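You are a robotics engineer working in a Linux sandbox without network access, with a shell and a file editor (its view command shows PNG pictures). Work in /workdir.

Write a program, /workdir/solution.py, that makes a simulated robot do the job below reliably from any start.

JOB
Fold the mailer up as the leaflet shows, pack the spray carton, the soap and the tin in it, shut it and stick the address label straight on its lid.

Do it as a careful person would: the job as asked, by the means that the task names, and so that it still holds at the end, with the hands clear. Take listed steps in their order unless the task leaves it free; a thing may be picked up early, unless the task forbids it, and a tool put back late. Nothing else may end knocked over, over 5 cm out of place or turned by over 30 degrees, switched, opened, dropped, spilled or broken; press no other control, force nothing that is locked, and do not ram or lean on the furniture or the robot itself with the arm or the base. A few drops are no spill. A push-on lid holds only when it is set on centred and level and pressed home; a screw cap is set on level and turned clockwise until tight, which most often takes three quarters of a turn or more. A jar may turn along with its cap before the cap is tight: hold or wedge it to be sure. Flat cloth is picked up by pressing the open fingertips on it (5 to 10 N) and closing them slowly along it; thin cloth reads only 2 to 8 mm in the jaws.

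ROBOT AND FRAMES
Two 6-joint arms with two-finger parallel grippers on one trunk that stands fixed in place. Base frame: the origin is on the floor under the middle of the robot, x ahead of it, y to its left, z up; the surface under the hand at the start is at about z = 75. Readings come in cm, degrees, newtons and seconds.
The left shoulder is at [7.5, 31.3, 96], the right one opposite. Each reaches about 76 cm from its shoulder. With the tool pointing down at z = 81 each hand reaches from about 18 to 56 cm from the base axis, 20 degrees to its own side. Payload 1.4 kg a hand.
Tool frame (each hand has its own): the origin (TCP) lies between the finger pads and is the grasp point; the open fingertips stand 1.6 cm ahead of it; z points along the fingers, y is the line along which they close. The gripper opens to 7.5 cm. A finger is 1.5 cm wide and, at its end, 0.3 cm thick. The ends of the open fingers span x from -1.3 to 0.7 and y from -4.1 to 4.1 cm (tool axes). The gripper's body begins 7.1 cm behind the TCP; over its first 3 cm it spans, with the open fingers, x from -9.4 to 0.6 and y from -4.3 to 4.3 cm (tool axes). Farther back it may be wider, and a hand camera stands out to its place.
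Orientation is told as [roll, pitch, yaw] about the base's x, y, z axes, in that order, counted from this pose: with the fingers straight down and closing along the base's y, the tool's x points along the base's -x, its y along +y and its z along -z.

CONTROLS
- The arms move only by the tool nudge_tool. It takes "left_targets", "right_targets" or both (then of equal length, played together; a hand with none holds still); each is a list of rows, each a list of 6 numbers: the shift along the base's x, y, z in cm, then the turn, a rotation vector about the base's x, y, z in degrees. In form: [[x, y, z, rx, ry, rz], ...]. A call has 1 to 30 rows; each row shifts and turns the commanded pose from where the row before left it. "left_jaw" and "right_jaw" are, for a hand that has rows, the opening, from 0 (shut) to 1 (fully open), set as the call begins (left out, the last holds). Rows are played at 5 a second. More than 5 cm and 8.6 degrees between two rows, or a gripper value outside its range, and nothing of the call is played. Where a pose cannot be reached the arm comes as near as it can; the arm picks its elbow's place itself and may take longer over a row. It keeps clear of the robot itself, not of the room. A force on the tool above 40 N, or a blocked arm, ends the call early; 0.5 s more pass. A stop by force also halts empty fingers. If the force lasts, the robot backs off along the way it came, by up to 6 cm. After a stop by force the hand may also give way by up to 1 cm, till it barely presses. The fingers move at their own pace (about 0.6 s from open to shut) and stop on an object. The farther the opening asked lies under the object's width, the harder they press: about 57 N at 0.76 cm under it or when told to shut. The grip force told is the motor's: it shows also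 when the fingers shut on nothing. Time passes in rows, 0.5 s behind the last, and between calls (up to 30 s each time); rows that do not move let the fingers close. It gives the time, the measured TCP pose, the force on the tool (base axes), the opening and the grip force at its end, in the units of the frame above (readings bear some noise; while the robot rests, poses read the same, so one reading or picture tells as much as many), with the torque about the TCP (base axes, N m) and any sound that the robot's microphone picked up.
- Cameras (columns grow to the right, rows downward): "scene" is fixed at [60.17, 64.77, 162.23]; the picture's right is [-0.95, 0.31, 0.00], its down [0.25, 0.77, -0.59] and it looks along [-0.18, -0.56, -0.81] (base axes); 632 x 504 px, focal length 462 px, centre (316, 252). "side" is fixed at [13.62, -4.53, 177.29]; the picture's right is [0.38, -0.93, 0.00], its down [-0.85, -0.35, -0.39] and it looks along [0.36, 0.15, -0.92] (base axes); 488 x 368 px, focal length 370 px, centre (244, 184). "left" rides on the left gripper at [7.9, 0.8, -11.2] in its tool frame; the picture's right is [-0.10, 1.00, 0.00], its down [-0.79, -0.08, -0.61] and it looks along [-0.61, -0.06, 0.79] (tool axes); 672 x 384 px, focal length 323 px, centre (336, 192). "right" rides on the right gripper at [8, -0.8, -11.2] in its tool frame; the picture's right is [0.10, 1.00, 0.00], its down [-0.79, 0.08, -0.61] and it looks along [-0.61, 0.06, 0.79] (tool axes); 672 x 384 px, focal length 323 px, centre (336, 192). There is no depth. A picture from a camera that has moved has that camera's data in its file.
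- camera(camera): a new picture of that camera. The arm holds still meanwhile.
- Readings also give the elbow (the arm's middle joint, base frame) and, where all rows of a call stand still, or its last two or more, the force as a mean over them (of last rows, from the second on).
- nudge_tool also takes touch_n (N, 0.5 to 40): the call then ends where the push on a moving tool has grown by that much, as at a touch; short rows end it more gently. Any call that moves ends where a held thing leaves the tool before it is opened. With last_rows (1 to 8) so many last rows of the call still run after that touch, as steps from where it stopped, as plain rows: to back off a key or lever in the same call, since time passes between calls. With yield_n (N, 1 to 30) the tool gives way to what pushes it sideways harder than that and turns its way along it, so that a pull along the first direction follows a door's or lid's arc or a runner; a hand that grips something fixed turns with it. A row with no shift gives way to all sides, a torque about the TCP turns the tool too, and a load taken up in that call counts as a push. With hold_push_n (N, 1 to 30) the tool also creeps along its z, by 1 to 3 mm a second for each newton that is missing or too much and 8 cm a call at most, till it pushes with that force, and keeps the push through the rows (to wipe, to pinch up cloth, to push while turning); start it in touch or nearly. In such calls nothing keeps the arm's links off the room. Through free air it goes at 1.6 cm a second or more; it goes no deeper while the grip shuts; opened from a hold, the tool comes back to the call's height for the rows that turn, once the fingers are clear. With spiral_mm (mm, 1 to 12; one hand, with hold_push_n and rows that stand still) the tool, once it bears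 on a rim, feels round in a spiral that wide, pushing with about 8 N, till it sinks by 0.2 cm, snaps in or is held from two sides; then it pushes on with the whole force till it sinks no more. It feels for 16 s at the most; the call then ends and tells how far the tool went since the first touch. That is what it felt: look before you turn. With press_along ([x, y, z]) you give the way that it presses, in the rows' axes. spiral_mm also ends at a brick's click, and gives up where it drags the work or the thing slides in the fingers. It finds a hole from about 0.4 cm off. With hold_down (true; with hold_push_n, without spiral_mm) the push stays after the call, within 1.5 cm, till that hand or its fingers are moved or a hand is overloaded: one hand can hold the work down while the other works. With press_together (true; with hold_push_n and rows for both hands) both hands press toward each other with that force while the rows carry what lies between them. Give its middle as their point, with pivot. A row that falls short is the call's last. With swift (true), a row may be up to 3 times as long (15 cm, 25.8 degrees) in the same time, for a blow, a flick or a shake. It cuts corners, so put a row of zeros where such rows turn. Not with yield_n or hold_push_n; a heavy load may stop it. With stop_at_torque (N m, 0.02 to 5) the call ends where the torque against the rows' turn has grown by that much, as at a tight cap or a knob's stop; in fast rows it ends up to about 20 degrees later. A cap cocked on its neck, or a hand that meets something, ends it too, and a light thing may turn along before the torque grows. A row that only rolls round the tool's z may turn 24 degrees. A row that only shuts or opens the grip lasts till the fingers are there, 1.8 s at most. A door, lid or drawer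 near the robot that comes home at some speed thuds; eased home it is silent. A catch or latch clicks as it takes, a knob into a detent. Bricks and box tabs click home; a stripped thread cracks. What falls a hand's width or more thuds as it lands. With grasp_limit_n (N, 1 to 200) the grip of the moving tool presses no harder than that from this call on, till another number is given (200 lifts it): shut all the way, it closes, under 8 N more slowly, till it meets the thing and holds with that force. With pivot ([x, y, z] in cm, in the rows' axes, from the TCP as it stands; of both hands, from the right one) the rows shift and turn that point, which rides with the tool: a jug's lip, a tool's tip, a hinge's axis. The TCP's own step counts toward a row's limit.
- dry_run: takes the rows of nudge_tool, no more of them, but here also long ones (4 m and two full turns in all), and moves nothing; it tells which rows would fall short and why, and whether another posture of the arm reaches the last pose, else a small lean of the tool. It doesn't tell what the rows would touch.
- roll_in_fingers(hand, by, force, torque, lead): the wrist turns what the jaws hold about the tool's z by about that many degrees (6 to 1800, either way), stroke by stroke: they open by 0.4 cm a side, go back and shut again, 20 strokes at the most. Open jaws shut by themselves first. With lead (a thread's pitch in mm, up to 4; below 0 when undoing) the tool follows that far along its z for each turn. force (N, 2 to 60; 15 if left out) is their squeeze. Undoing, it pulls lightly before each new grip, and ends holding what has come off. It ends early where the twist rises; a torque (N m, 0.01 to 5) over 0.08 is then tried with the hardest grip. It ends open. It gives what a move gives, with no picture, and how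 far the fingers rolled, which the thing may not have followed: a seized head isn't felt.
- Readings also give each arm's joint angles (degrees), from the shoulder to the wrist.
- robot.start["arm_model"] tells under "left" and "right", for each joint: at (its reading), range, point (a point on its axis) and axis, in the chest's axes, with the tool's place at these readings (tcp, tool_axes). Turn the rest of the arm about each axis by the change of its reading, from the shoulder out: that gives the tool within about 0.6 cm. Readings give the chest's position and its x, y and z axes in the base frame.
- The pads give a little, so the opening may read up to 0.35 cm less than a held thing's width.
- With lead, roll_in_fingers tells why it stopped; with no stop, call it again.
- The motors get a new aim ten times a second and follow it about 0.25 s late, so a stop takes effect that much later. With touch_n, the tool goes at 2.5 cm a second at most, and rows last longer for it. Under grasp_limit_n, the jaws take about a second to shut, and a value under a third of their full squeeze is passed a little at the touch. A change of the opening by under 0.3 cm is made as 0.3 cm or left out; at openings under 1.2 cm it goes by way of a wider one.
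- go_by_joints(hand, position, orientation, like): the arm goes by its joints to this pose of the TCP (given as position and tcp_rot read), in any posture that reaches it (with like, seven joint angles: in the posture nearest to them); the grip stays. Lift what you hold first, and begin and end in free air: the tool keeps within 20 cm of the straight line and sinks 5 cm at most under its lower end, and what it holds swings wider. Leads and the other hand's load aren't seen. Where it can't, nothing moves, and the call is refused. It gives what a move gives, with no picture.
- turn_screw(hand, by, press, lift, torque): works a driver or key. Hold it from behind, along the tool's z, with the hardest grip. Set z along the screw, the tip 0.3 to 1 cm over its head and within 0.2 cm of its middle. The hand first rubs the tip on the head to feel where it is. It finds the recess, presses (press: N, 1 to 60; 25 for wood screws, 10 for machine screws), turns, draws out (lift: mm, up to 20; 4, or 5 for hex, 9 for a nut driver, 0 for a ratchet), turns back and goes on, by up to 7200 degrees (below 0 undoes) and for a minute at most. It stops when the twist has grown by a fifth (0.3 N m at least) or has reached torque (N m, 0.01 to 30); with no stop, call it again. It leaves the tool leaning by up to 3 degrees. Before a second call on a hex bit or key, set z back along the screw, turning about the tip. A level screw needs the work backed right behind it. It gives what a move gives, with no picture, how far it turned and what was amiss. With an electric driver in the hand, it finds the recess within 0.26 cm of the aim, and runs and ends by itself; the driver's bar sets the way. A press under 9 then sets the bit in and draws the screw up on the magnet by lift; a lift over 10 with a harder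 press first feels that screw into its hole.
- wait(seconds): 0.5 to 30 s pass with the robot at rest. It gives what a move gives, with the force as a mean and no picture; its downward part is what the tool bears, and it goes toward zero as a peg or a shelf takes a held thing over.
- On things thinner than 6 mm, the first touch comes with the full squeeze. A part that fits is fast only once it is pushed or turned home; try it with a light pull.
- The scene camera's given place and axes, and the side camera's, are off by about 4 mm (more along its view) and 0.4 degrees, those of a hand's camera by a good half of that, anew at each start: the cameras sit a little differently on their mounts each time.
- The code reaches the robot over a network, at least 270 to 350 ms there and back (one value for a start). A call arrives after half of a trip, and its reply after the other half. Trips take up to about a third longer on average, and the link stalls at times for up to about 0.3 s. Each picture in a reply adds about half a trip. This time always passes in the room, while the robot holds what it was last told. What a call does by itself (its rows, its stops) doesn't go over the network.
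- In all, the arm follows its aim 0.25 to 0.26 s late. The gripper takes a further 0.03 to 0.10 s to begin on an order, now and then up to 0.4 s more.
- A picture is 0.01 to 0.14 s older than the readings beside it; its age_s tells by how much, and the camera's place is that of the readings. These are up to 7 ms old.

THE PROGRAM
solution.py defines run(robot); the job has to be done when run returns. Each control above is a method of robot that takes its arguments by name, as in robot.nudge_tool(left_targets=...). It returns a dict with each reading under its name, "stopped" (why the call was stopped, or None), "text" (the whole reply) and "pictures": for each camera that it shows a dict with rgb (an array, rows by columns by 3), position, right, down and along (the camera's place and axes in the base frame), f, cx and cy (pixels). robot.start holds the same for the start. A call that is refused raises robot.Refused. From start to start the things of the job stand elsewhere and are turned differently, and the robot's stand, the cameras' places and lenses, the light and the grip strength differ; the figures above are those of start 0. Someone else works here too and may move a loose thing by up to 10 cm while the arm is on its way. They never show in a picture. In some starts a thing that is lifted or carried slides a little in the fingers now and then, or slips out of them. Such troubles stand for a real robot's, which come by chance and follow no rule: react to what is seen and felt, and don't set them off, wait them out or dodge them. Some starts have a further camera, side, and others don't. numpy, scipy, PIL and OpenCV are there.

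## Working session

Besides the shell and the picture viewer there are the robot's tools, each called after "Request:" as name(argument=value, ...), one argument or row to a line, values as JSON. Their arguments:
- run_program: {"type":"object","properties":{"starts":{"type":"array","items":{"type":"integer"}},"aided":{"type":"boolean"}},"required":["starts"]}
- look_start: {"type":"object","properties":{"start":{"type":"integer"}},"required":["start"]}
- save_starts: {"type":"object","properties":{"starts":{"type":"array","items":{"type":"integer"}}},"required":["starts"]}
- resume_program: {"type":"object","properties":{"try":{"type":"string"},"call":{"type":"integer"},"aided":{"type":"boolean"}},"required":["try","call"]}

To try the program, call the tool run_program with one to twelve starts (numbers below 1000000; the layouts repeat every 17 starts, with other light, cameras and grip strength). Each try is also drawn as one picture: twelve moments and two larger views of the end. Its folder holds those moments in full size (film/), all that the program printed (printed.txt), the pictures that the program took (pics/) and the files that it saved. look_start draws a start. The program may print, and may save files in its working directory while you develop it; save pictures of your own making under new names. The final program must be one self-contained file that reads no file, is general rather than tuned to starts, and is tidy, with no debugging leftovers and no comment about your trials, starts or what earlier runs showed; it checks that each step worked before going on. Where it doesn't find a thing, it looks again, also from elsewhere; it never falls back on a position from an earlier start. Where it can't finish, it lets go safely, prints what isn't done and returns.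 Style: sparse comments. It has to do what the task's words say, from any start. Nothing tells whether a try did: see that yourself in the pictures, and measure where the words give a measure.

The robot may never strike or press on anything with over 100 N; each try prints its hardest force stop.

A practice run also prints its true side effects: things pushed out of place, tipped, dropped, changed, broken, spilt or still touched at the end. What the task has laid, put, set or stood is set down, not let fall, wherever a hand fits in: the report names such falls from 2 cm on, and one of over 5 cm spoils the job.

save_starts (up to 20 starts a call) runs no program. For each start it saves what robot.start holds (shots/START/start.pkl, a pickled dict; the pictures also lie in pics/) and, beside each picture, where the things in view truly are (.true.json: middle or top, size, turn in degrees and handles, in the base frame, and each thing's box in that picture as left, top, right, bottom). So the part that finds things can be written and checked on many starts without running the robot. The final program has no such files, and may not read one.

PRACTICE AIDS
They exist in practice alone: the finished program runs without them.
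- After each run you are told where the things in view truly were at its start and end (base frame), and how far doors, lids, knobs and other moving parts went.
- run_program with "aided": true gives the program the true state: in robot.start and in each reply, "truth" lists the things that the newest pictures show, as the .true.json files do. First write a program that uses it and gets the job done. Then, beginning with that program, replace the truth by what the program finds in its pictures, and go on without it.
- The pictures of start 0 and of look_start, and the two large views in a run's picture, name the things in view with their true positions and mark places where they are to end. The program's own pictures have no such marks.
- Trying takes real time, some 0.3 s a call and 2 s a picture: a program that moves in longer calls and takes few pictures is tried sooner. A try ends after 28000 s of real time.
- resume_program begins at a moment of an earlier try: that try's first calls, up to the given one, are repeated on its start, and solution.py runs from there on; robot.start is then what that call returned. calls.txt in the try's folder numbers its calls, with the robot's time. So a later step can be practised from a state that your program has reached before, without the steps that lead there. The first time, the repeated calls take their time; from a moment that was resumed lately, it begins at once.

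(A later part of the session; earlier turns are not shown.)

Request:
run_program(
  starts=[119,120,121,122,125,126,130,132],
  aided=true,
)

```text
start 119: the program ran to its end; ended at 926 s after 518 calls; force stops 0; side effects: none; picture: runs/113_start119/film.png
truly, at the start (base frame, cm): mailer middle [40.9, 7.9, 75.1], turned -83.0 degrees; spray carton middle [49.9, 41.5, 75.9], turned 58.0 degrees; mailer inside top [41.3, 7.9, 75.3], turned -83.0 degrees; soap middle [39.6, -22.9, 75.8], turned -104.0 degrees; tin middle [52.5, 30.7, 75.8], turned 67.0 degrees; address label middle [61.0, -28.2, 82.5], turned -57.0 degrees; mailer left front ear middle [30.5, 18.7, 75.1], turned to -0.0 degrees (shut 90.0, open 0.0); mailer left outer wall middle [39.2, 21.1, 75.1], turned to -0.0 degrees (shut 90.0, open 0.0); mailer left wall top middle [38.7, 24.8, 75.1], turned to 0.0 degrees (shut 90.0, open 0.0); mailer right front ear middle [33.5, -5.2, 75.1], turned to -0.0 degrees (shut 90.0, open 0.0); mailer left inner wall middle [38.2, 28.5, 75.1], turned to 0.0 degrees (shut 90.0, open 0.0); mailer front wall middle [31.9, 6.7, 75.1], turned to 0.0 degrees (shut 90.0, open 0.0); mailer left back ear middle [48.2, 20.9, 75.1], turned to 0.0 degrees (shut 90.0, open 0.0); mailer right outer wall middle [42.5, -5.3, 75.1], turned to -0.0 degrees (shut 90.0, open 0.0); mailer right wall top middle [43.0, -9.1, 75.1], turned to 0.0 degrees (shut 90.0, open 0.0); mailer right inner wall middle [43.5, -12.8, 75.1], turned to 0.0 degrees (shut 90.0, open 0.0)
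truly, at the end (base frame, cm): mailer middle [41.4, 0.7, 75.1], turned -88.0 degrees; spray carton middle [43.8, 3.6, 76.2], turned -88.0 degrees; soap middle [41.3, -5.2, 76.1], turned -177.0 degrees; address label middle [41.3, -1.4, 82.0], turned -91.0 degrees; mailer left wall top middle [41.0, 10.2, 82.1], turned to 88.9 degrees (shut 90.0, open 0.0); mailer right wall top middle [41.8, -8.8, 82.1], turned to 88.0 degrees (shut 90.0, open 0.0); mailer left front ear middle [37.8, 10.0, 78.5], turned to 89.6 degrees (shut 90.0, open 0.0); mailer right front ear middle [38.6, -9.0, 78.5], turned to 89.5 degrees (shut 90.0, open 0.0); mailer left outer wall middle [40.9, 10.5, 78.6], turned to 89.6 degrees (shut 90.0, open 0.0); mailer left lid wing middle [41.1, 9.4, 79.3], turned to 89.2 degrees (shut 90.0, open 0.0); mailer right outer wall middle [41.8, -9.2, 78.6], turned to 89.6 degrees (shut 90.0, open 0.0); mailer left inner wall middle [41.0, 9.8, 78.7], turned to 90.5 degrees (shut 90.0, open 0.0); mailer right lid wing middle [41.9, -8.1, 79.3], turned to 89.2 degrees (shut 90.0, open 0.0); mailer right inner wall middle [41.8, -8.5, 78.7], turned to 91.4 degrees (shut 90.0, open 0.0); mailer left back ear middle [44.0, 10.3, 78.4], turned to 89.5 degrees (shut 90.0, open 0.0); mailer right back ear middle [44.9, -8.7, 78.4], turned to 89.5 degrees (shut 90.0, open 0.0)
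truly, parts that move: mailer left front ear turns from 90 (shut) to 0 (open) degrees: -0 at the start, -0.2 to 172 on the way, 89.6 at the end; mailer left outer wall turns from 90 (shut) to 0 (open) degrees: -0 at the start, -0 to 90.5 on the way, 89.6 at the end; mailer left wall top turns from 90 (shut) to 0 (open) degrees: 0 at the start, 0 to 97.4 on the way, 88.9 at the end; mailer right front ear turns from 90 (shut) to 0 (open) degrees: -0 at the start, -1.7 to 172 on the way, 89.5 at the end; mailer left inner wall turns from 90 (shut) to 0 (open) degrees: 0 at the start, 0 to 103.4 on the way, 90.5 at the end; mailer front wall turns from 90 (shut) to 0 (open) degrees: 0 at the start, 0 to 134.3 on the way, 89.3 at the end; mailer left back ear turns from 90 (shut) to 0 (open) degrees: 0 at the start, 0 to 172 on the way, 89.5 at the end; mailer right outer wall turns from 90 (shut) to 0 (open) degrees: -0 at the start, -0 to 90.7 on the way, 89.6 at the end

start 120: the program ran to its end; ended at 985 s after 587 calls; force stops 0; side effects: none; picture: runs/113_start120/film.png
truly, at the start (base frame, cm): mailer middle [45.6, -1.1, 75.1], turned -65.0 degrees; spray carton middle [42.2, 31.2, 75.9], turned 37.0 degrees; mailer inside top [46.0, -1.0, 75.3], turned -65.0 degrees; soap middle [38.9, -32.6, 75.8], turned -35.0 degrees; tin middle [64.2, 30.2, 75.8], turned 52.0 degrees; address label middle [53.0, -43.1, 82.5], turned -59.0 degrees; mailer left front ear middle [32.4, 6.0, 75.1], turned to -0.0 degrees (shut 90.0, open 0.0); mailer left wall top middle [38.4, 14.4, 75.1], turned to 0.0 degrees (shut 90.0, open 0.0); mailer left outer wall middle [40.0, 10.9, 75.1], turned to -0.0 degrees (shut 90.0, open 0.0); mailer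 left inner wall middle [36.9, 17.7, 75.1], turned to 0.0 degrees (shut 90.0, open 0.0); mailer front wall middle [37.4, -5.0, 75.1], turned to 0.0 degrees (shut 90.0, open 0.0); mailer left back ear middle [48.7, 13.5, 75.1], turned to 0.0 degrees (shut 90.0, open 0.0); mailer right front ear middle [42.5, -15.8, 75.1], turned to -0.0 degrees (shut 90.0, open 0.0); mailer back wall middle [53.9, 2.7, 75.1], turned to -0.0 degrees (shut 90.0, open 0.0); mailer left lid wing middle [57.2, 16.7, 75.1], turned to 0.0 degrees (shut 90.0, open 0.0); mailer right outer wall middle [51.2, -13.2, 75.1], turned to -0.0 degrees (shut 90.0, open 0.0)
truly, at the end (base frame, cm): address label middle [41.0, -1.7, 82.0], turned -93.0 degrees; mailer left wall top middle [40.9, 9.9, 82.1], turned to 88.2 degrees (shut 90.0, open 0.0); mailer right wall top middle [41.1, -9.2, 82.1], turned to 88.3 degrees (shut 90.0, open 0.0); mailer right front ear middle [37.9, -9.2, 78.5], turned to 89.5 degrees (shut 90.0, open 0.0); mailer left outer wall middle [40.9, 10.2, 78.6], turned to 89.6 degrees (shut 90.0, open 0.0); mailer right outer wall middle [41.1, -9.5, 78.6], turned to 89.6 degrees (shut 90.0, open 0.0); mailer left lid wing middle [41.0, 9.1, 79.3], turned to 89.2 degrees (shut 90.0, open 0.0); mailer left inner wall middle [40.9, 9.5, 78.7], turned to 91.2 degrees (shut 90.0, open 0.0); mailer right lid wing middle [41.2, -8.4, 79.3], turned to 89.2 degrees (shut 90.0, open 0.0); mailer right inner wall middle [41.1, -8.8, 78.7], turned to 91.1 degrees (shut 90.0, open 0.0); mailer lid middle [41.0, 0.3, 81.8], turned to 91.5 degrees (shut 90.0, open 0.0); mailer front wall middle [35.3, 0.3, 78.6], turned to 89.4 degrees (shut 90.0, open 0.0); mailer tuck flap middle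 [35.6, 0.3, 78.5], turned to 88.2 degrees (shut 90.0, open 0.0); mailer back wall middle [46.6, 0.4, 78.6], turned to 90.9 degrees (shut 90.0, open 0.0); label feeder middle [56.7, -40.9, 78.7], turned -59.0 degrees
truly, parts that move: mailer left front ear turns from 90 (shut) to 0 (open) degrees: -0 at the start, -0 to 172 on the way, 89.5 at the end; mailer left wall top turns from 90 (shut) to 0 (open) degrees: 0 at the start, 0 to 97.9 on the way, 88.2 at the end; mailer left outer wall turns from 90 (shut) to 0 (open) degrees: -0 at the start, -0 to 90.7 on the way, 89.6 at the end; mailer left inner wall turns from 90 (shut) to 0 (open) degrees: 0 at the start, 0 to 111 on the way, 91.2 at the end; mailer front wall turns from 90 (shut) to 0 (open) degrees: 0 at the start, 0 to 133.4 on the way, 89.4 at the end; mailer left back ear turns from 90 (shut) to 0 (open) degrees: 0 at the start, 0 to 172 on the way, 89.5 at the end; mailer right front ear turns from 90 (shut) to 0 (open) degrees: -0 at the start, -1.8 to 172 on the way, 89.5 at the end; mailer back wall turns from 90 (shut) to 0 (open) degrees: -0 at the start, -0.1 to 92.5 on the way, 90.9 at the end

start 121: the program ran to its end; ended at 938 s after 516 calls; force stops 0; side effects: none; picture: runs/113_start121/film.png
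truly, at the start (base frame, cm): mailer middle [38.0, 6.1, 75.1], turned -101.0 degrees; spray carton middle [40.7, 38.9, 75.9], turned 129.0 degrees; mailer inside top [38.3, 6.0, 75.3], turned -101.0 degrees; soap middle [42.1, -21.2, 75.8], turned -112.0 degrees; tin middle [61.6, 26.3, 75.8], turned -54.0 degrees; address label middle [57.0, -27.7, 82.5], turned -73.0 degrees; mailer left front ear middle [31.5, 19.6, 75.1], turned to -0.0 degrees (shut 90.0, open 0.0); mailer front wall middle [29.0, 7.8, 75.1], turned to 0.0 degrees (shut 90.0, open 0.0); mailer left outer wall middle [40.5, 19.2, 75.1], turned to -0.0 degrees (shut 90.0, open 0.0); mailer left wall top middle [41.2, 22.9, 75.1], turned to 0.0 degrees (shut 90.0, open 0.0); mailer left inner wall middle [42.0, 26.5, 75.1], turned to 0.0 degrees (shut 90.0, open 0.0); mailer left back ear middle [49.1, 16.2, 75.1], turned to 0.0 degrees (shut 90.0, open 0.0); mailer right front ear middle [26.8, -4.0, 75.1], turned to -0.0 degrees (shut 90.0, open 0.0); mailer back wall middle [46.9, 4.3, 75.1], turned to -0.0 degrees (shut 90.0, open 0.0); mailer right outer wall middle [35.4, -6.9, 75.1], turned to -0.0 degrees (shut 90.0, open 0.0); mailer right wall top middle [34.7, -10.7, 75.1], turned to 0.0 degrees (shut 90.0, open 0.0)
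truly, at the end (base frame, cm): mailer middle [41.3, 1.0, 75.1], turned -91.0 degrees; spray carton middle [44.1, 4.2, 76.2], turned 89.0 degrees; mailer inside top [41.7, 1.0, 75.3], turned -91.0 degrees; soap middle [41.1, -4.9, 76.1], turned 180.0 degrees; tin middle [39.9, 4.0, 76.1], turned -51.0 degrees; address label middle [41.7, -1.1, 82.0], turned -91.0 degrees; mailer right wall top middle [41.2, -8.5, 82.1], turned to 88.3 degrees (shut 90.0, open 0.0); mailer left wall top middle [41.5, 10.5, 82.1], turned to 88.1 degrees (shut 90.0, open 0.0); mailer right front ear middle [38.0, -8.4, 78.5], turned to 89.5 degrees (shut 90.0, open 0.0); mailer left front ear middle [38.3, 10.6, 78.5], turned to 89.6 degrees (shut 90.0, open 0.0); mailer right outer wall middle [41.2, -8.8, 78.6], turned to 89.6 degrees (shut 90.0, open 0.0); mailer right lid wing middle [41.4, -7.7, 79.3], turned to 89.2 degrees (shut 90.0, open 0.0); mailer left outer wall middle [41.5, 10.9, 78.6], turned to 89.6 degrees (shut 90.0, open 0.0); mailer right inner wall middle [41.2, -8.1, 78.7], turned to 91.1 degrees (shut 90.0, open 0.0); mailer left lid wing middle [41.6, 9.8, 79.3], turned to 89.2 degrees (shut 90.0, open 0.0); mailer left inner wall middle [41.5, 10.2, 78.7], turned to 91.3 degrees (shut 90.0, open 0.0)
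truly, parts that move: mailer left front ear turns from 90 (shut) to 0 (open) degrees: -0 at the start, -3 to 172 on the way, 89.6 at the end; mailer front wall turns from 90 (shut) to 0 (open) degrees: 0 at the start, 0 to 136.1 on the way, 89.3 at the end; mailer left outer wall turns from 90 (shut) to 0 (open) degrees: -0 at the start, -0 to 90.6 on the way, 89.6 at the end; mailer left wall top turns from 90 (shut) to 0 (open) degrees: 0 at the start, 0 to 97.9 on the way, 88.1 at the end; mailer left inner wall turns from 90 (shut) to 0 (open) degrees: 0 at the start, 0 to 109.9 on the way, 91.3 at the end; mailer left back ear turns from 90 (shut) to 0 (open) degrees: 0 at the start, 0 to 172 on the way, 89.5 at the end; mailer right front ear turns from 90 (shut) to 0 (open) degrees: -0 at the start, -3 to 172 on the way, 89.5 at the end; mailer back wall turns from 90 (shut) to 0 (open) degrees: -0 at the start, -0 to 92.5 on the way, 91.1 at the end

start 122: the program ran to its end; ended at 945 s after 540 calls; force stops 0; side effects: none; picture: runs/113_start122/film.png
truly, at the start (base frame, cm): mailer middle [40.2, 9.3, 75.1], turned -89.0 degrees; spray carton middle [42.0, 47.9, 75.9], turned -149.0 degrees; mailer inside top [40.6, 9.3, 75.3], turned -89.0 degrees; soap middle [31.4, -19.2, 75.8], turned 57.0 degrees; tin middle [29.3, 31.5, 75.8], turned 24.0 degrees; address label middle [54.8, -23.6, 82.5], turned -67.0 degrees; mailer left front ear middle [30.9, 21.1, 75.1], turned to -0.0 degrees (shut 90.0, open 0.0); mailer left outer wall middle [39.9, 22.6, 75.1], turned to -0.0 degrees (shut 90.0, open 0.0); mailer left wall top middle [39.8, 26.3, 75.1], turned to 0.0 degrees (shut 90.0, open 0.0); mailer left inner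 wall middle [39.7, 30.1, 75.1], turned to 0.0 degrees (shut 90.0, open 0.0); mailer right front ear middle [31.5, -2.9, 75.1], turned to -0.0 degrees (shut 90.0, open 0.0); mailer front wall middle [31.1, 9.1, 75.1], turned to 0.0 degrees (shut 90.0, open 0.0); mailer right outer wall middle [40.5, -4.0, 75.1], turned to -0.0 degrees (shut 90.0, open 0.0); mailer right wall top middle [40.6, -7.8, 75.1], turned to 0.0 degrees (shut 90.0, open 0.0); mailer left back ear middle [48.9, 21.5, 75.1], turned to 0.0 degrees (shut 90.0, open 0.0); mailer right inner wall middle [40.6, -11.5, 75.1], turned to 0.0 degrees (shut 90.0, open 0.0)
truly, at the end (base frame, cm): mailer middle [40.8, 1.4, 75.1], turned -90.0 degrees; spray carton middle [43.4, 4.1, 76.2], turned 90.0 degrees; mailer inside top [41.2, 1.4, 75.3], turned -90.0 degrees; soap middle [40.7, -4.5, 76.1], turned 1.0 degrees; tin middle [39.4, 4.1, 76.1], turned 24.0 degrees; address label middle [41.0, -0.8, 82.0], turned -90.0 degrees; mailer right wall top middle [40.8, -8.2, 82.1], turned to 88.9 degrees (shut 90.0, open 0.0); mailer left wall top middle [40.8, 10.9, 82.1], turned to 88.3 degrees (shut 90.0, open 0.0); mailer right front ear middle [37.7, -8.1, 78.5], turned to 89.5 degrees (shut 90.0, open 0.0); mailer right outer wall middle [40.8, -8.5, 78.6], turned to 89.6 degrees (shut 90.0, open 0.0); mailer left front ear middle [37.7, 10.9, 78.5], turned to 89.6 degrees (shut 90.0, open 0.0); mailer right lid wing middle [41.0, -7.3, 79.3], turned to 90.6 degrees (shut 90.0, open 0.0); mailer right inner wall middle [40.8, -7.8, 78.7], turned to 90.5 degrees (shut 90.0, open 0.0); mailer left outer wall middle [40.8, 11.2, 78.6], turned to 89.6 degrees (shut 90.0, open 0.0); mailer left lid wing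 middle [41.0, 10.1, 79.3], turned to 89.2 degrees (shut 90.0, open 0.0); mailer left inner wall middle [40.8, 10.5, 78.7], turned to 91.1 degrees (shut 90.0, open 0.0)
truly, parts that move: mailer left front ear turns from 90 (shut) to 0 (open) degrees: -0 at the start, -1.7 to 172 on the way, 89.6 at the end; mailer left outer wall turns from 90 (shut) to 0 (open) degrees: -0 at the start, -0 to 90.6 on the way, 89.6 at the end; mailer left wall top turns from 90 (shut) to 0 (open) degrees: 0 at the start, 0 to 97.8 on the way, 88.3 at the end; mailer left inner wall turns from 90 (shut) to 0 (open) degrees: 0 at the start, 0 to 107.1 on the way, 91.1 at the end; mailer right front ear turns from 90 (shut) to 0 (open) degrees: -0 at the start, -1.7 to 172 on the way, 89.5 at the end; mailer front wall turns from 90 (shut) to 0 (open) degrees: 0 at the start, 0 to 135.3 on the way, 89.4 at the end; mailer right outer wall turns from 90 (shut) to 0 (open) degrees: -0 at the start, -0 to 90.7 on the way, 89.6 at the end; mailer right wall top turns from 90 (shut) to 0 (open) degrees: 0 at the start, 0 to 97.1 on the way, 88.9 at the end

start 125: the program ran to its end; ended at 1011 s after 543 calls; force stops 0; side effects: none; picture: runs/113_start125/film.png
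truly, at the start (base frame, cm): mailer middle [27.8, 7.2, 75.1], turned -88.0 degrees; spray carton middle [53.5, 29.5, 75.9], turned 62.0 degrees; mailer inside top [28.2, 7.2, 75.3], turned -88.0 degrees; soap middle [31.9, -28.6, 75.8], turned 1.0 degrees; tin middle [49.7, 40.5, 75.8], turned 170.0 degrees; address label middle [43.6, -26.1, 82.5], turned -72.0 degrees; mailer right outer wall middle [28.1, -6.1, 75.1], turned to -0.0 degrees (shut 90.0, open 0.0); mailer right wall top middle [28.2, -9.9, 75.1], turned to 0.0 degrees (shut 90.0, open 0.0); mailer right inner wall middle [28.3, -13.6, 75.1], turned to 0.0 degrees (shut 90.0, open 0.0); mailer left back ear middle [36.4, 19.4, 75.1], turned to 0.0 degrees (shut 90.0, open 0.0); mailer right front ear middle [19.1, -5.1, 75.1], turned to -0.0 degrees (shut 90.0, open 0.0); mailer left outer wall middle [27.4, 20.5, 75.1], turned to -0.0 degrees (shut 90.0, open 0.0); mailer left wall top middle [27.3, 24.3, 75.1], turned to 0.0 degrees (shut 90.0, open 0.0); mailer right back ear middle [37.0, -4.6, 75.1], turned to 0.0 degrees (shut 90.0, open 0.0); mailer left inner wall middle [27.2, 28.0, 75.1], turned to 0.0 degrees (shut 90.0, open 0.0); mailer left lid wing middle [45.5, 18.9, 75.1], turned to 0.0 degrees (shut 90.0, open 0.0)
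truly, at the end (base frame, cm): mailer middle [41.5, 1.4, 75.1], turned -91.0 degrees; spray carton middle [44.2, 4.5, 76.2], turned -89.0 degrees; soap middle [41.5, -4.5, 76.1], turned 0.0 degrees; address label middle [41.3, 0.0, 82.0], turned -89.0 degrees; mailer right wall top middle [41.4, -8.2, 82.1], turned to 88.1 degrees (shut 90.0, open 0.0); mailer left wall top middle [41.6, 10.9, 82.1], turned to 88.7 degrees (shut 90.0, open 0.0); mailer left front ear middle [38.4, 10.9, 78.5], turned to 89.5 degrees (shut 90.0, open 0.0); mailer right front ear middle [38.2, -8.1, 78.5], turned to 89.5 degrees (shut 90.0, open 0.0); label feeder middle [47.7, -24.7, 78.7], turned -72.0 degrees; mailer left outer wall middle [41.6, 11.2, 78.6], turned to 89.6 degrees (shut 90.0, open 0.0); mailer right outer wall middle [41.4, -8.5, 78.6], turned to 89.6 degrees (shut 90.0, open 0.0); mailer left lid wing middle [41.8, 10.1, 79.3], turned to 89.2 degrees (shut 90.0, open 0.0); mailer right lid wing middle [41.6, -7.4, 79.3], turned to 89.2 degrees (shut 90.0, open 0.0); mailer right inner wall middle [41.4, -7.8, 78.7], turned to 91.3 degrees (shut 90.0, open 0.0); mailer left inner wall middle [41.6, 10.5, 78.7], turned to 90.7 degrees (shut 90.0, open 0.0); mailer left back ear middle [44.7, 10.8, 78.4], turned to 89.5 degrees (shut 90.0, open 0.0)
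truly, parts that move: mailer right outer wall turns from 90 (shut) to 0 (open) degrees: -0 at the start, -0 to 90.7 on the way, 89.6 at the end; mailer right wall top turns from 90 (shut) to 0 (open) degrees: 0 at the start, 0 to 98.5 on the way, 88.1 at the end; mailer right inner wall turns from 90 (shut) to 0 (open) degrees: 0 at the start, 0 to 112.7 on the way, 91.3 at the end; mailer left back ear turns from 90 (shut) to 0 (open) degrees: 0 at the start, -0.1 to 172 on the way, 89.5 at the end; mailer right front ear turns from 90 (shut) to 0 (open) degrees: -0 at the start, -1.6 to 172 on the way, 89.5 at the end; mailer left outer wall turns from 90 (shut) to 0 (open) degrees: -0 at the start, -0.1 to 90.6 on the way, 89.6 at the end; mailer left wall top turns from 90 (shut) to 0 (open) degrees: 0 at the start, 0 to 96.1 on the way, 88.7 at the end; mailer right back ear turns from 90 (shut) to 0 (open) degrees: 0 at the start, -0.1 to 172 on the way, 89.5 at the end

start 126: the program ran to its end; ended at 1020 s after 544 calls; force stops 0; side effects: none; picture: runs/113_start126/film.png
truly, at the start (base frame, cm): mailer middle [36.8, 10.4, 75.1], turned -85.0 degrees; spray carton middle [45.6, 42.2, 75.9], turned -72.0 degrees; mailer inside top [37.2, 10.5, 75.3], turned -85.0 degrees; soap middle [35.1, -20.7, 75.8], turned -83.0 degrees; tin middle [59.7, 29.3, 75.8], turned 119.0 degrees; address label middle [44.9, -27.3, 82.5], turned -75.0 degrees; mailer left outer wall middle [35.7, 23.7, 75.1], turned to -0.0 degrees (shut 90.0, open 0.0); mailer left front ear middle [26.9, 21.6, 75.1], turned to -0.0 degrees (shut 90.0, open 0.0); mailer left wall top middle [35.4, 27.5, 75.1], turned to 0.0 degrees (shut 90.0, open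 0.0); mailer right inner wall middle [38.6, -10.3, 75.1], turned to 0.0 degrees (shut 90.0, open 0.0); mailer right wall top middle [38.3, -6.6, 75.1], turned to 0.0 degrees (shut 90.0, open 0.0); mailer left inner wall middle [35.0, 31.2, 75.1], turned to 0.0 degrees (shut 90.0, open 0.0); mailer right front ear middle [28.9, -2.3, 75.1], turned to -0.0 degrees (shut 90.0, open 0.0); mailer right outer wall middle [37.9, -2.8, 75.1], turned to -0.0 degrees (shut 90.0, open 0.0); mailer left back ear middle [44.7, 23.2, 75.1], turned to 0.0 degrees (shut 90.0, open 0.0); mailer front wall middle [27.8, 9.7, 75.1], turned to -0.0 degrees (shut 90.0, open 0.0)
truly, at the end (base frame, cm): mailer middle [40.9, 0.6, 75.1], turned -89.0 degrees; spray carton middle [43.1, 4.0, 76.2], turned -90.0 degrees; soap middle [40.5, -5.2, 76.1], turned 0.0 degrees; tin middle [39.1, 3.4, 76.1], turned 112.0 degrees; address label middle [41.2, -1.4, 82.0], turned -92.0 degrees; mailer right wall top middle [41.1, -8.9, 82.1], turned to 88.9 degrees (shut 90.0, open 0.0); mailer left wall top middle [40.7, 10.1, 82.1], turned to 87.7 degrees (shut 90.0, open 0.0); mailer right front ear middle [37.9, -8.9, 78.5], turned to 89.5 degrees (shut 90.0, open 0.0); mailer right outer wall middle [41.1, -9.2, 78.6], turned to 89.6 degrees (shut 90.0, open 0.0); mailer left front ear middle [37.5, 10.1, 78.5], turned to 89.5 degrees (shut 90.0, open 0.0); mailer right lid wing middle [41.2, -8.1, 79.3], turned to 89.8 degrees (shut 90.0, open 0.0); mailer right inner wall middle [41.1, -8.5, 78.7], turned to 90.5 degrees (shut 90.0, open 0.0); mailer left outer wall middle [40.7, 10.5, 78.6], turned to 89.6 degrees (shut 90.0, open 0.0); mailer left lid wing middle [40.9, 9.4, 79.3], turned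 to 89.2 degrees (shut 90.0, open 0.0); mailer left inner wall middle [40.7, 9.8, 78.7], turned to 91.7 degrees (shut 90.0, open 0.0); label feeder middle [49.0, -26.2, 78.7], turned -75.0 degrees
truly, parts that move: mailer left outer wall turns from 90 (shut) to 0 (open) degrees: -0 at the start, -0 to 90.5 on the way, 89.6 at the end; mailer left front ear turns from 90 (shut) to 0 (open) degrees: -0 at the start, -0 to 172 on the way, 89.5 at the end; mailer left wall top turns from 90 (shut) to 0 (open) degrees: 0 at the start, 0 to 97.7 on the way, 87.7 at the end; mailer right inner wall turns from 90 (shut) to 0 (open) degrees: 0 at the start, 0 to 109.3 on the way, 90.5 at the end; mailer right wall top turns from 90 (shut) to 0 (open) degrees: 0 at the start, 0 to 98.8 on the way, 88.9 at the end; mailer left inner wall turns from 90 (shut) to 0 (open) degrees: 0 at the start, 0 to 110.7 on the way, 91.7 at the end; mailer right front ear turns from 90 (shut) to 0 (open) degrees: -0 at the start, -1.6 to 172 on the way, 89.5 at the end; mailer right outer wall turns from 90 (shut) to 0 (open) degrees: -0 at the start, -0.1 to 90.4 on the way, 89.6 at the end

start 130: the program ran to its end; ended at 774 s after 469 calls; force stops 0; side effects: none; picture: runs/113_start130/film.png
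truly, at the start (base frame, cm): mailer middle [29.4, 13.2, 75.1], turned -113.0 degrees; spray carton middle [47.5, 42.4, 75.9], turned -138.0 degrees; mailer inside top [29.7, 13.1, 75.3], turned -113.0 degrees; soap middle [23.1, -21.0, 75.8], turned -171.0 degrees; tin middle [49.0, 27.4, 75.8], turned -150.0 degrees; address label middle [37.8, -31.2, 82.5], turned -90.0 degrees; mailer right wall top middle [22.6, -2.4, 75.1], turned to 0.0 degrees (shut 90.0, open 0.0); mailer right outer wall middle [24.1, 1.0, 75.1], turned to -0.0 degrees (shut 90.0, open 0.0); mailer right back ear middle [32.8, -1.3, 75.1], turned to 0.0 degrees (shut 90.0, open 0.0); mailer right inner wall middle [21.1, -5.8, 75.1], turned to 0.0 degrees (shut 90.0, open 0.0); mailer right front ear middle [16.4, 5.8, 75.1], turned to -0.0 degrees (shut 90.0, open 0.0); mailer right lid wing middle [41.4, -4.3, 75.1], turned to 0.0 degrees (shut 90.0, open 0.0); mailer back wall middle [37.7, 9.6, 75.1], turned to -0.0 degrees (shut 90.0, open 0.0); mailer lid middle [45.9, 6.1, 75.1], turned to -0.0 degrees (shut 90.0, open 0.0); mailer front wall middle [21.1, 16.9, 75.1], turned to 0.0 degrees (shut 90.0, open 0.0); mailer left front ear middle [25.9, 27.8, 75.1], turned to -0.0 degrees (shut 90.0, open 0.0)
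truly, at the end (base frame, cm): mailer middle [40.6, 14.1, 75.1], turned -91.0 degrees; spray carton middle [53.0, 44.9, 75.9], turned -137.0 degrees; mailer inside top [41.0, 14.1, 75.3], turned -91.0 degrees; soap middle [27.8, -21.7, 75.8], turned -173.0 degrees; tin middle [55.8, 35.0, 75.8], turned -141.0 degrees; address label middle [37.8, -31.2, 82.5], turned -90.0 degrees; mailer right inner wall middle [40.2, -6.4, 76.5], turned to 17.9 degrees (shut 90.0, open 0.0); mailer left inner wall middle [40.9, 34.7, 76.4], turned to 19.3 degrees (shut 90.0, open 0.0); mailer left front ear middle [36.0, 23.1, 79.2], turned to 103.7 degrees (shut 90.0, open 0.0); mailer right front ear middle [35.7, 5.3, 79.2], turned to 103.1 degrees (shut 90.0, open 0.0); mailer left wall top middle [40.9, 31.2, 75.2], turned to 1.5 degrees (shut 90.0, open 0.0); mailer right wall top middle [40.3, -2.9, 75.2], turned to 4.1 degrees (shut 90.0, open 0.0); mailer left outer wall middle [40.8, 27.4, 75.2], turned to 0.2 degrees (shut 90.0, open 0.0); mailer right outer wall middle [40.3, 0.8, 75.2], turned to 0.2 degrees (shut 90.0, open 0.0); mailer left back ear middle [46.9, 23.5, 79.3], turned to 91.1 degrees (shut 90.0, open 0.0); mailer right back ear middle [46.5, 4.5, 79.3], turned to 88.6 degrees (shut 90.0, open 0.0)
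truly, parts that move: mailer right wall top turns from 90 (shut) to 0 (open) degrees: 0 at the start, 0 to 16.9 on the way, 4.1 at the end; mailer right outer wall turns from 90 (shut) to 0 (open) degrees: -0 at the start, -0.1 to 2.6 on the way, 0.2 at the end; mailer right back ear turns from 90 (shut) to 0 (open) degrees: 0 at the start, -0.1 to 172 on the way, 88.6 at the end; mailer right inner wall turns from 90 (shut) to 0 (open) degrees: 0 at the start, 0 to 45.3 on the way, 17.9 at the end; mailer right front ear turns from 90 (shut) to 0 (open) degrees: -0 at the start, -1.7 to 172 on the way, 103.1 at the end; mailer right lid wing turns from 90 (shut) to 0 (open) degrees: 0 at the start, 0 to 0.1 on the way, 0 at the end; mailer back wall turns from 90 (shut) to 0 (open) degrees: -0 at the start, -0 to 92.5 on the way, 68.9 at the end; mailer lid turns from 90 (shut) to 0 (open) degrees: -0 at the start, -1.7 to 0.1 on the way, -1.7 at the end

start 132: the program ran to its end; ended at 984 s after 592 calls; force stops 0; side effects: none; picture: runs/113_start132/film.png
truly, at the start (base frame, cm): mailer middle [43.5, -3.3, 75.1], turned -96.0 degrees; spray carton middle [43.5, 29.9, 75.9], turned -137.0 degrees; mailer inside top [43.9, -3.3, 75.3], turned -96.0 degrees; soap middle [67.0, -25.2, 75.8], turned 6.0 degrees; tin middle [62.4, 20.8, 75.8], turned 147.0 degrees; address label middle [61.2, -37.2, 82.5], turned -86.0 degrees; mailer right front ear middle [33.4, -14.4, 75.1], turned to -0.0 degrees (shut 90.0, open 0.0); mailer left front ear middle [35.7, 9.5, 75.1], turned to -0.0 degrees (shut 90.0, open 0.0); mailer right wall top middle [41.8, -20.3, 75.1], turned to 0.0 degrees (shut 90.0, open 0.0); mailer right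 outer wall middle [42.2, -16.5, 75.1], turned to -0.0 degrees (shut 90.0, open 0.0); mailer right inner wall middle [41.5, -24.0, 75.1], turned to 0.0 degrees (shut 90.0, open 0.0); mailer left outer wall middle [44.8, 10.0, 75.1], turned to -0.0 degrees (shut 90.0, open 0.0); mailer left wall top middle [45.1, 13.7, 75.1], turned to 0.0 degrees (shut 90.0, open 0.0); mailer front wall middle [34.4, -2.4, 75.1], turned to 0.0 degrees (shut 90.0, open 0.0); mailer left inner wall middle [45.5, 17.4, 75.1], turned to 0.0 degrees (shut 90.0, open 0.0); mailer right back ear middle [51.2, -16.1, 75.1], turned to 0.0 degrees (shut 90.0, open 0.0)
truly, at the end (base frame, cm): address label middle [41.2, -0.8, 82.0], turned -90.0 degrees; mailer right wall top middle [41.1, -8.2, 82.1], turned to 88.0 degrees (shut 90.0, open 0.0); mailer left wall top middle [41.0, 10.8, 82.1], turned to 87.6 degrees (shut 90.0, open 0.0); mailer right front ear middle [38.0, -8.2, 78.5], turned to 89.5 degrees (shut 90.0, open 0.0); mailer right outer wall middle [41.1, -8.6, 78.6], turned to 89.6 degrees (shut 90.0, open 0.0); mailer left outer wall middle [41.0, 11.1, 78.6], turned to 89.6 degrees (shut 90.0, open 0.0); mailer right lid wing middle [41.3, -7.5, 79.3], turned to 89.2 degrees (shut 90.0, open 0.0); mailer left lid wing middle [41.2, 10.0, 79.3], turned to 89.2 degrees (shut 90.0, open 0.0); mailer right inner wall middle [41.1, -7.9, 78.7], turned to 91.4 degrees (shut 90.0, open 0.0); mailer left inner wall middle [41.0, 10.4, 78.7], turned to 91.8 degrees (shut 90.0, open 0.0); mailer lid middle [41.1, 1.3, 81.8], turned to 91.4 degrees (shut 90.0, open 0.0); mailer front wall middle [35.4, 1.2, 78.6], turned to 89.4 degrees (shut 90.0, open 0.0); mailer tuck flap middle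 [35.7, 1.3, 78.5], turned to 88.2 degrees (shut 90.0, open 0.0); mailer back wall middle [46.7, 1.3, 78.6], turned to 91.0 degrees (shut 90.0, open 0.0); label feeder middle [65.5, -36.9, 78.7], turned -86.0 degrees
truly, parts that move: mailer right front ear turns from 90 (shut) to 0 (open) degrees: -0 at the start, -1.7 to 172 on the way, 89.5 at the end; mailer left front ear turns from 90 (shut) to 0 (open) degrees: -0 at the start, -0.8 to 172 on the way, 89.6 at the end; mailer right wall top turns from 90 (shut) to 0 (open) degrees: 0 at the start, 0 to 96.3 on the way, 88 at the end; mailer right outer wall turns from 90 (shut) to 0 (open) degrees: -0 at the start, -0.1 to 90.8 on the way, 89.6 at the end; mailer right inner wall turns from 90 (shut) to 0 (open) degrees: 0 at the start, 0 to 110.5 on the way, 91.4 at the end; mailer left outer wall turns from 90 (shut) to 0 (open) degrees: -0 at the start, -0 to 90.7 on the way, 89.6 at the end; mailer left wall top turns from 90 (shut) to 0 (open) degrees: 0 at the start, 0 to 97.7 on the way, 87.6 at the end; mailer front wall turns from 90 (shut) to 0 (open) degrees: 0 at the start, 0 to 134.7 on the way, 89.4 at the end
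```

```bash
cd /workdir; ls; ls runs | tail -20; python3 dev/o.py 113 130 l | tail -60
```

```text
dev
pics
runs
shots
solution.py
start0
111_start95
111_start96
111_start97
111_start99
112_start106
112_start107
112_start111
112_start112
112_start113
112_start114
112_start116
112_start117
113_start119
113_start120
113_start121
113_start122
113_start125
113_start126
113_start130
113_start132
== clear_table call 20 t 23 | @29.4,13.2,-23
 @22 spray [47.8 42.1 41.8] err [0.3 -0.3 -0.2] 127 0.76
 @24 spray [47.8 42.1 41.9] err [0.3 -0.3 -0.1] 126 0.75
 @28 spray [53.5 44.5 42.7] err [0.5 -0.4 -0.3] 124 0.81
 @31 tin [49.2 27.1 -0.1] err [0.2 -0.3 -0] 36 1.0
 @33 tin [49.2 27.1 0.2] err [0.2 -0.3 -0] 35 0.97
 @37 tin [56.3 34.7 -0] err [0.5 -0.3 -0] 36 1.0
 @40 soap [23.1 -21 9] err [-0 -0 0] 133 0.94
 @42 soap [23.1 -21 8.8] err [0 0 -0.2] 106 0.94
 @46 soap [25.6 -21.6 6.3] err [-0.1 0.1 -0.7] 118 0.87
 @48 soap [25.6 -21.6 6.2] err [-0.1 0.1 -0.8] 127 0.98
 @50 soap [25.7 -21.6 6.3] err [-0 0.1 -0.7] 109 0.97
 @54 soap [28 -21.5 5.2] err [-0.1 0.1 0.2] 117 0.99
== drag call 55 t 92 | @29.4,13.2,-23
 @60 L81 at [29.5 13.2 -23.6] err [0.1 0 -0.6] 708 0.94
 @68 L81 at [32.7 6.4 -3.3] err [0 0 -0.3] 744 0.98
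== raise_flaps 1 call 69 t 114 | @32.7,6.4,-3
 @75 L32 at [32.7 6.4 -3.3] err [0.1 0 -0.3] 619 0.99
 @85 L32 at [32.7 6.4 -3.2] err [0 0 -0.2] 677 0.99
 @100 L62 at [32.7 6.5 -3.3] err [0 -0 -0.3] 1366 0.99
== raise_flaps -1 call 100 t 168 | lbear=96 linn=20 @32.7,6.5,-3
 @106 L32 at [32.7 6.5 -3.3] err [0 -0 -0.3] 764 0.99
 @116 L32 at [32.7 6.5 -3.3] err [0 -0 -0.3] 764 0.99
 @131 L62 at [32.7 6.5 -3.3] err [0 -0 -0.3] 1460 0.99
== insist crease_back call 131 t 225 | rbear=96 rinn=18 rtop=2 @32.7,6.5,-3
 @136 L116 at [32.8 6.4 -3.2] err [0.1 -0.1 -0.2] 867 0.97
 @166 L140 at [41 6 -0.4] err [0.1 -0.1 -0.4] 1266 0.97
== insist fold_front call 166 t 291 | back=46 lbear=90 rbear=89 @40.9,6.1,0
 @170 L101 at [41 6 -0.4] err [0.1 -0.1 -0.4] 1263 0.97
 @174 L116 at [40.9 6 -0.4] err [0 -0.1 -0.4] 826 0.93
 @190 L79 at [41.4 5.4 0.5] err [0.2 -1.1 1.5] 347 0.47 lbear:82/91 | F 85.5/88.5 B 48.2/46.0
 @196 L79 at [41.1 6.2 0.4] err [0.1 -0.1 0.4] 641 0.89 lbear:82/91 | F 88.5/88.7 B 45.7/45.9
 @209 L88 at [41.1 6.2 0.7] err [-0 -0.1 -0.3] 1141 0.95 | F 78.0/77.7 B 45.4/45.7
 @222 L88 at [41.4 6 -1.5] err [0 -0.1 -0.5] 1208 0.93 | F 77.6/77.3 B 44.9/45.3
 @234 L108 at [41.6 6.2 -0.3] err [-0.1 -0 -0.3] 1006 0.94 | F 78.0/77.1 B 44.6/45.3
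 @244 L109 at [41.7 6.2 -0.3] err [-0 -0 -0.3] 1350 0.86 rfear:82/103 lfear:94/104
== insist bar_walls call 244 t 430 | front=70 lfear=104 rfear=103 rtop=4 @41.7,6.2,0
 @249 L116 at [41.7 6.1 -0.2] err [0 -0.1 -0.2] 849 0.92 rfear:82/103 lfear:94/104
 @276 L148 at [40.3 14 -0.1] err [-0 -0 -0.1] 743 0.97 rfear:86/103 lfear:94/103
 @289 L172 at [40 13.9 -0.2] err [-0.3 -0.1 -0.2] 809 0.87 rfear:86/103 lfear:94/103 | F 93.6/92.5 B 84.7/85.9
 @294 L172 at [40.3 13.9 -0.1] err [-0 -0.1 -0.1] 586 0.88 rfear:86/103 lfear:94/103 | F 93.2/92.5 B 81.4/81.8
 @308 L172 at [39.8 14 -0.3] err [-0.4 -0 -0.3] 599 0.68 rfear:86/103 lfear:94/103 | F 90.0/88.5 B 84.8/85.8
 @320 L172 at [40.2 14 -0] err [0 0 -0] 490 0.89 rfear:87/103 lfear:94/107
 @325 L172 at [39.4 16.6 -3] err [-4.2 -2.4 -13] 83 0.09 rfear:87/103 front:94/30 lfear:94/169
 @332 L165 at [46.9 19 16.6] err [0 -0 -0.4] 1428 0.92 rfear:88/103 lfear:95/104
== let go call 332 | front=51 @46.9,19.0,17
 @342 L105 at [46.9 18.9 16.6] err [0 -0.1 -0.4] 1322 0.91 rfear:88/103 lfear:96/104
 @347 L116 at [46.9 18.9 16.7] err [0 -0.1 -0.3] 876 0.95 rfear:88/103 lfear:96/104
 @374 L148 at [41.5 13.2 4.7] err [-0.4 -0.1 -0.3] 1099 0.87 rbear:89/96 rfear:88/104 lfear:97/104 lbear:90/84
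 @390 L172 at [44.4 14.2 -8] err [-0.1 -0.1 -0] 675 0.75 rfear:88/103 lfear:100/158
 @397 L165 at [44.8 13.6 -8.9] err [0 -0 0.1] 1286 0.93 rfear:87/103 front:51/35
== let go call 397 | front=35 lbear=84 rbear=81 @44.8,13.6,-9
 @406 L105 at [44.8 13.6 -8.9] err [0 -0 0.1] 1319 0.94 rfear:86/103 front:51/35
 @411 L116 at [44.8 13.5 -8.8] err [0 -0.1 0.2] 813 0.94 rfear:86/103 front:50/35
 @438 L148 at [40.6 14 -1.2] err [-0 -0.1 -0.2] 756 0.95 rfear:85/103 front:52/35 lbear:85/91
 @453 L172 at [40.6 14.1 -1.1] err [0 -0 -0.1] 736 0.94 rfear:85/103 lfear:106/100 linn:14/19 lbear:86/91 | F 93.1/92.5 B 67.7/68.9
 @460 L165 at [40.6 14.1 -1.2] err [0 -0 -0.2] 1285 0.93 rfear:85/103 back:45/69 linn:14/19
== let go call 460 | back=69 front=67 lbear=91 lid=-2 rbear=89 @40.6,14.1,-1
 @469 L105 at [40.6 14.1 -1.2] err [0 0 -0.2] 1256 0.91 rfear:85/103 back:45/69 linn:14/19
== EXC call 469 Failed('bar_walls did not work in three tries') ['insist:106'] | @40.6,14.1,-1
```

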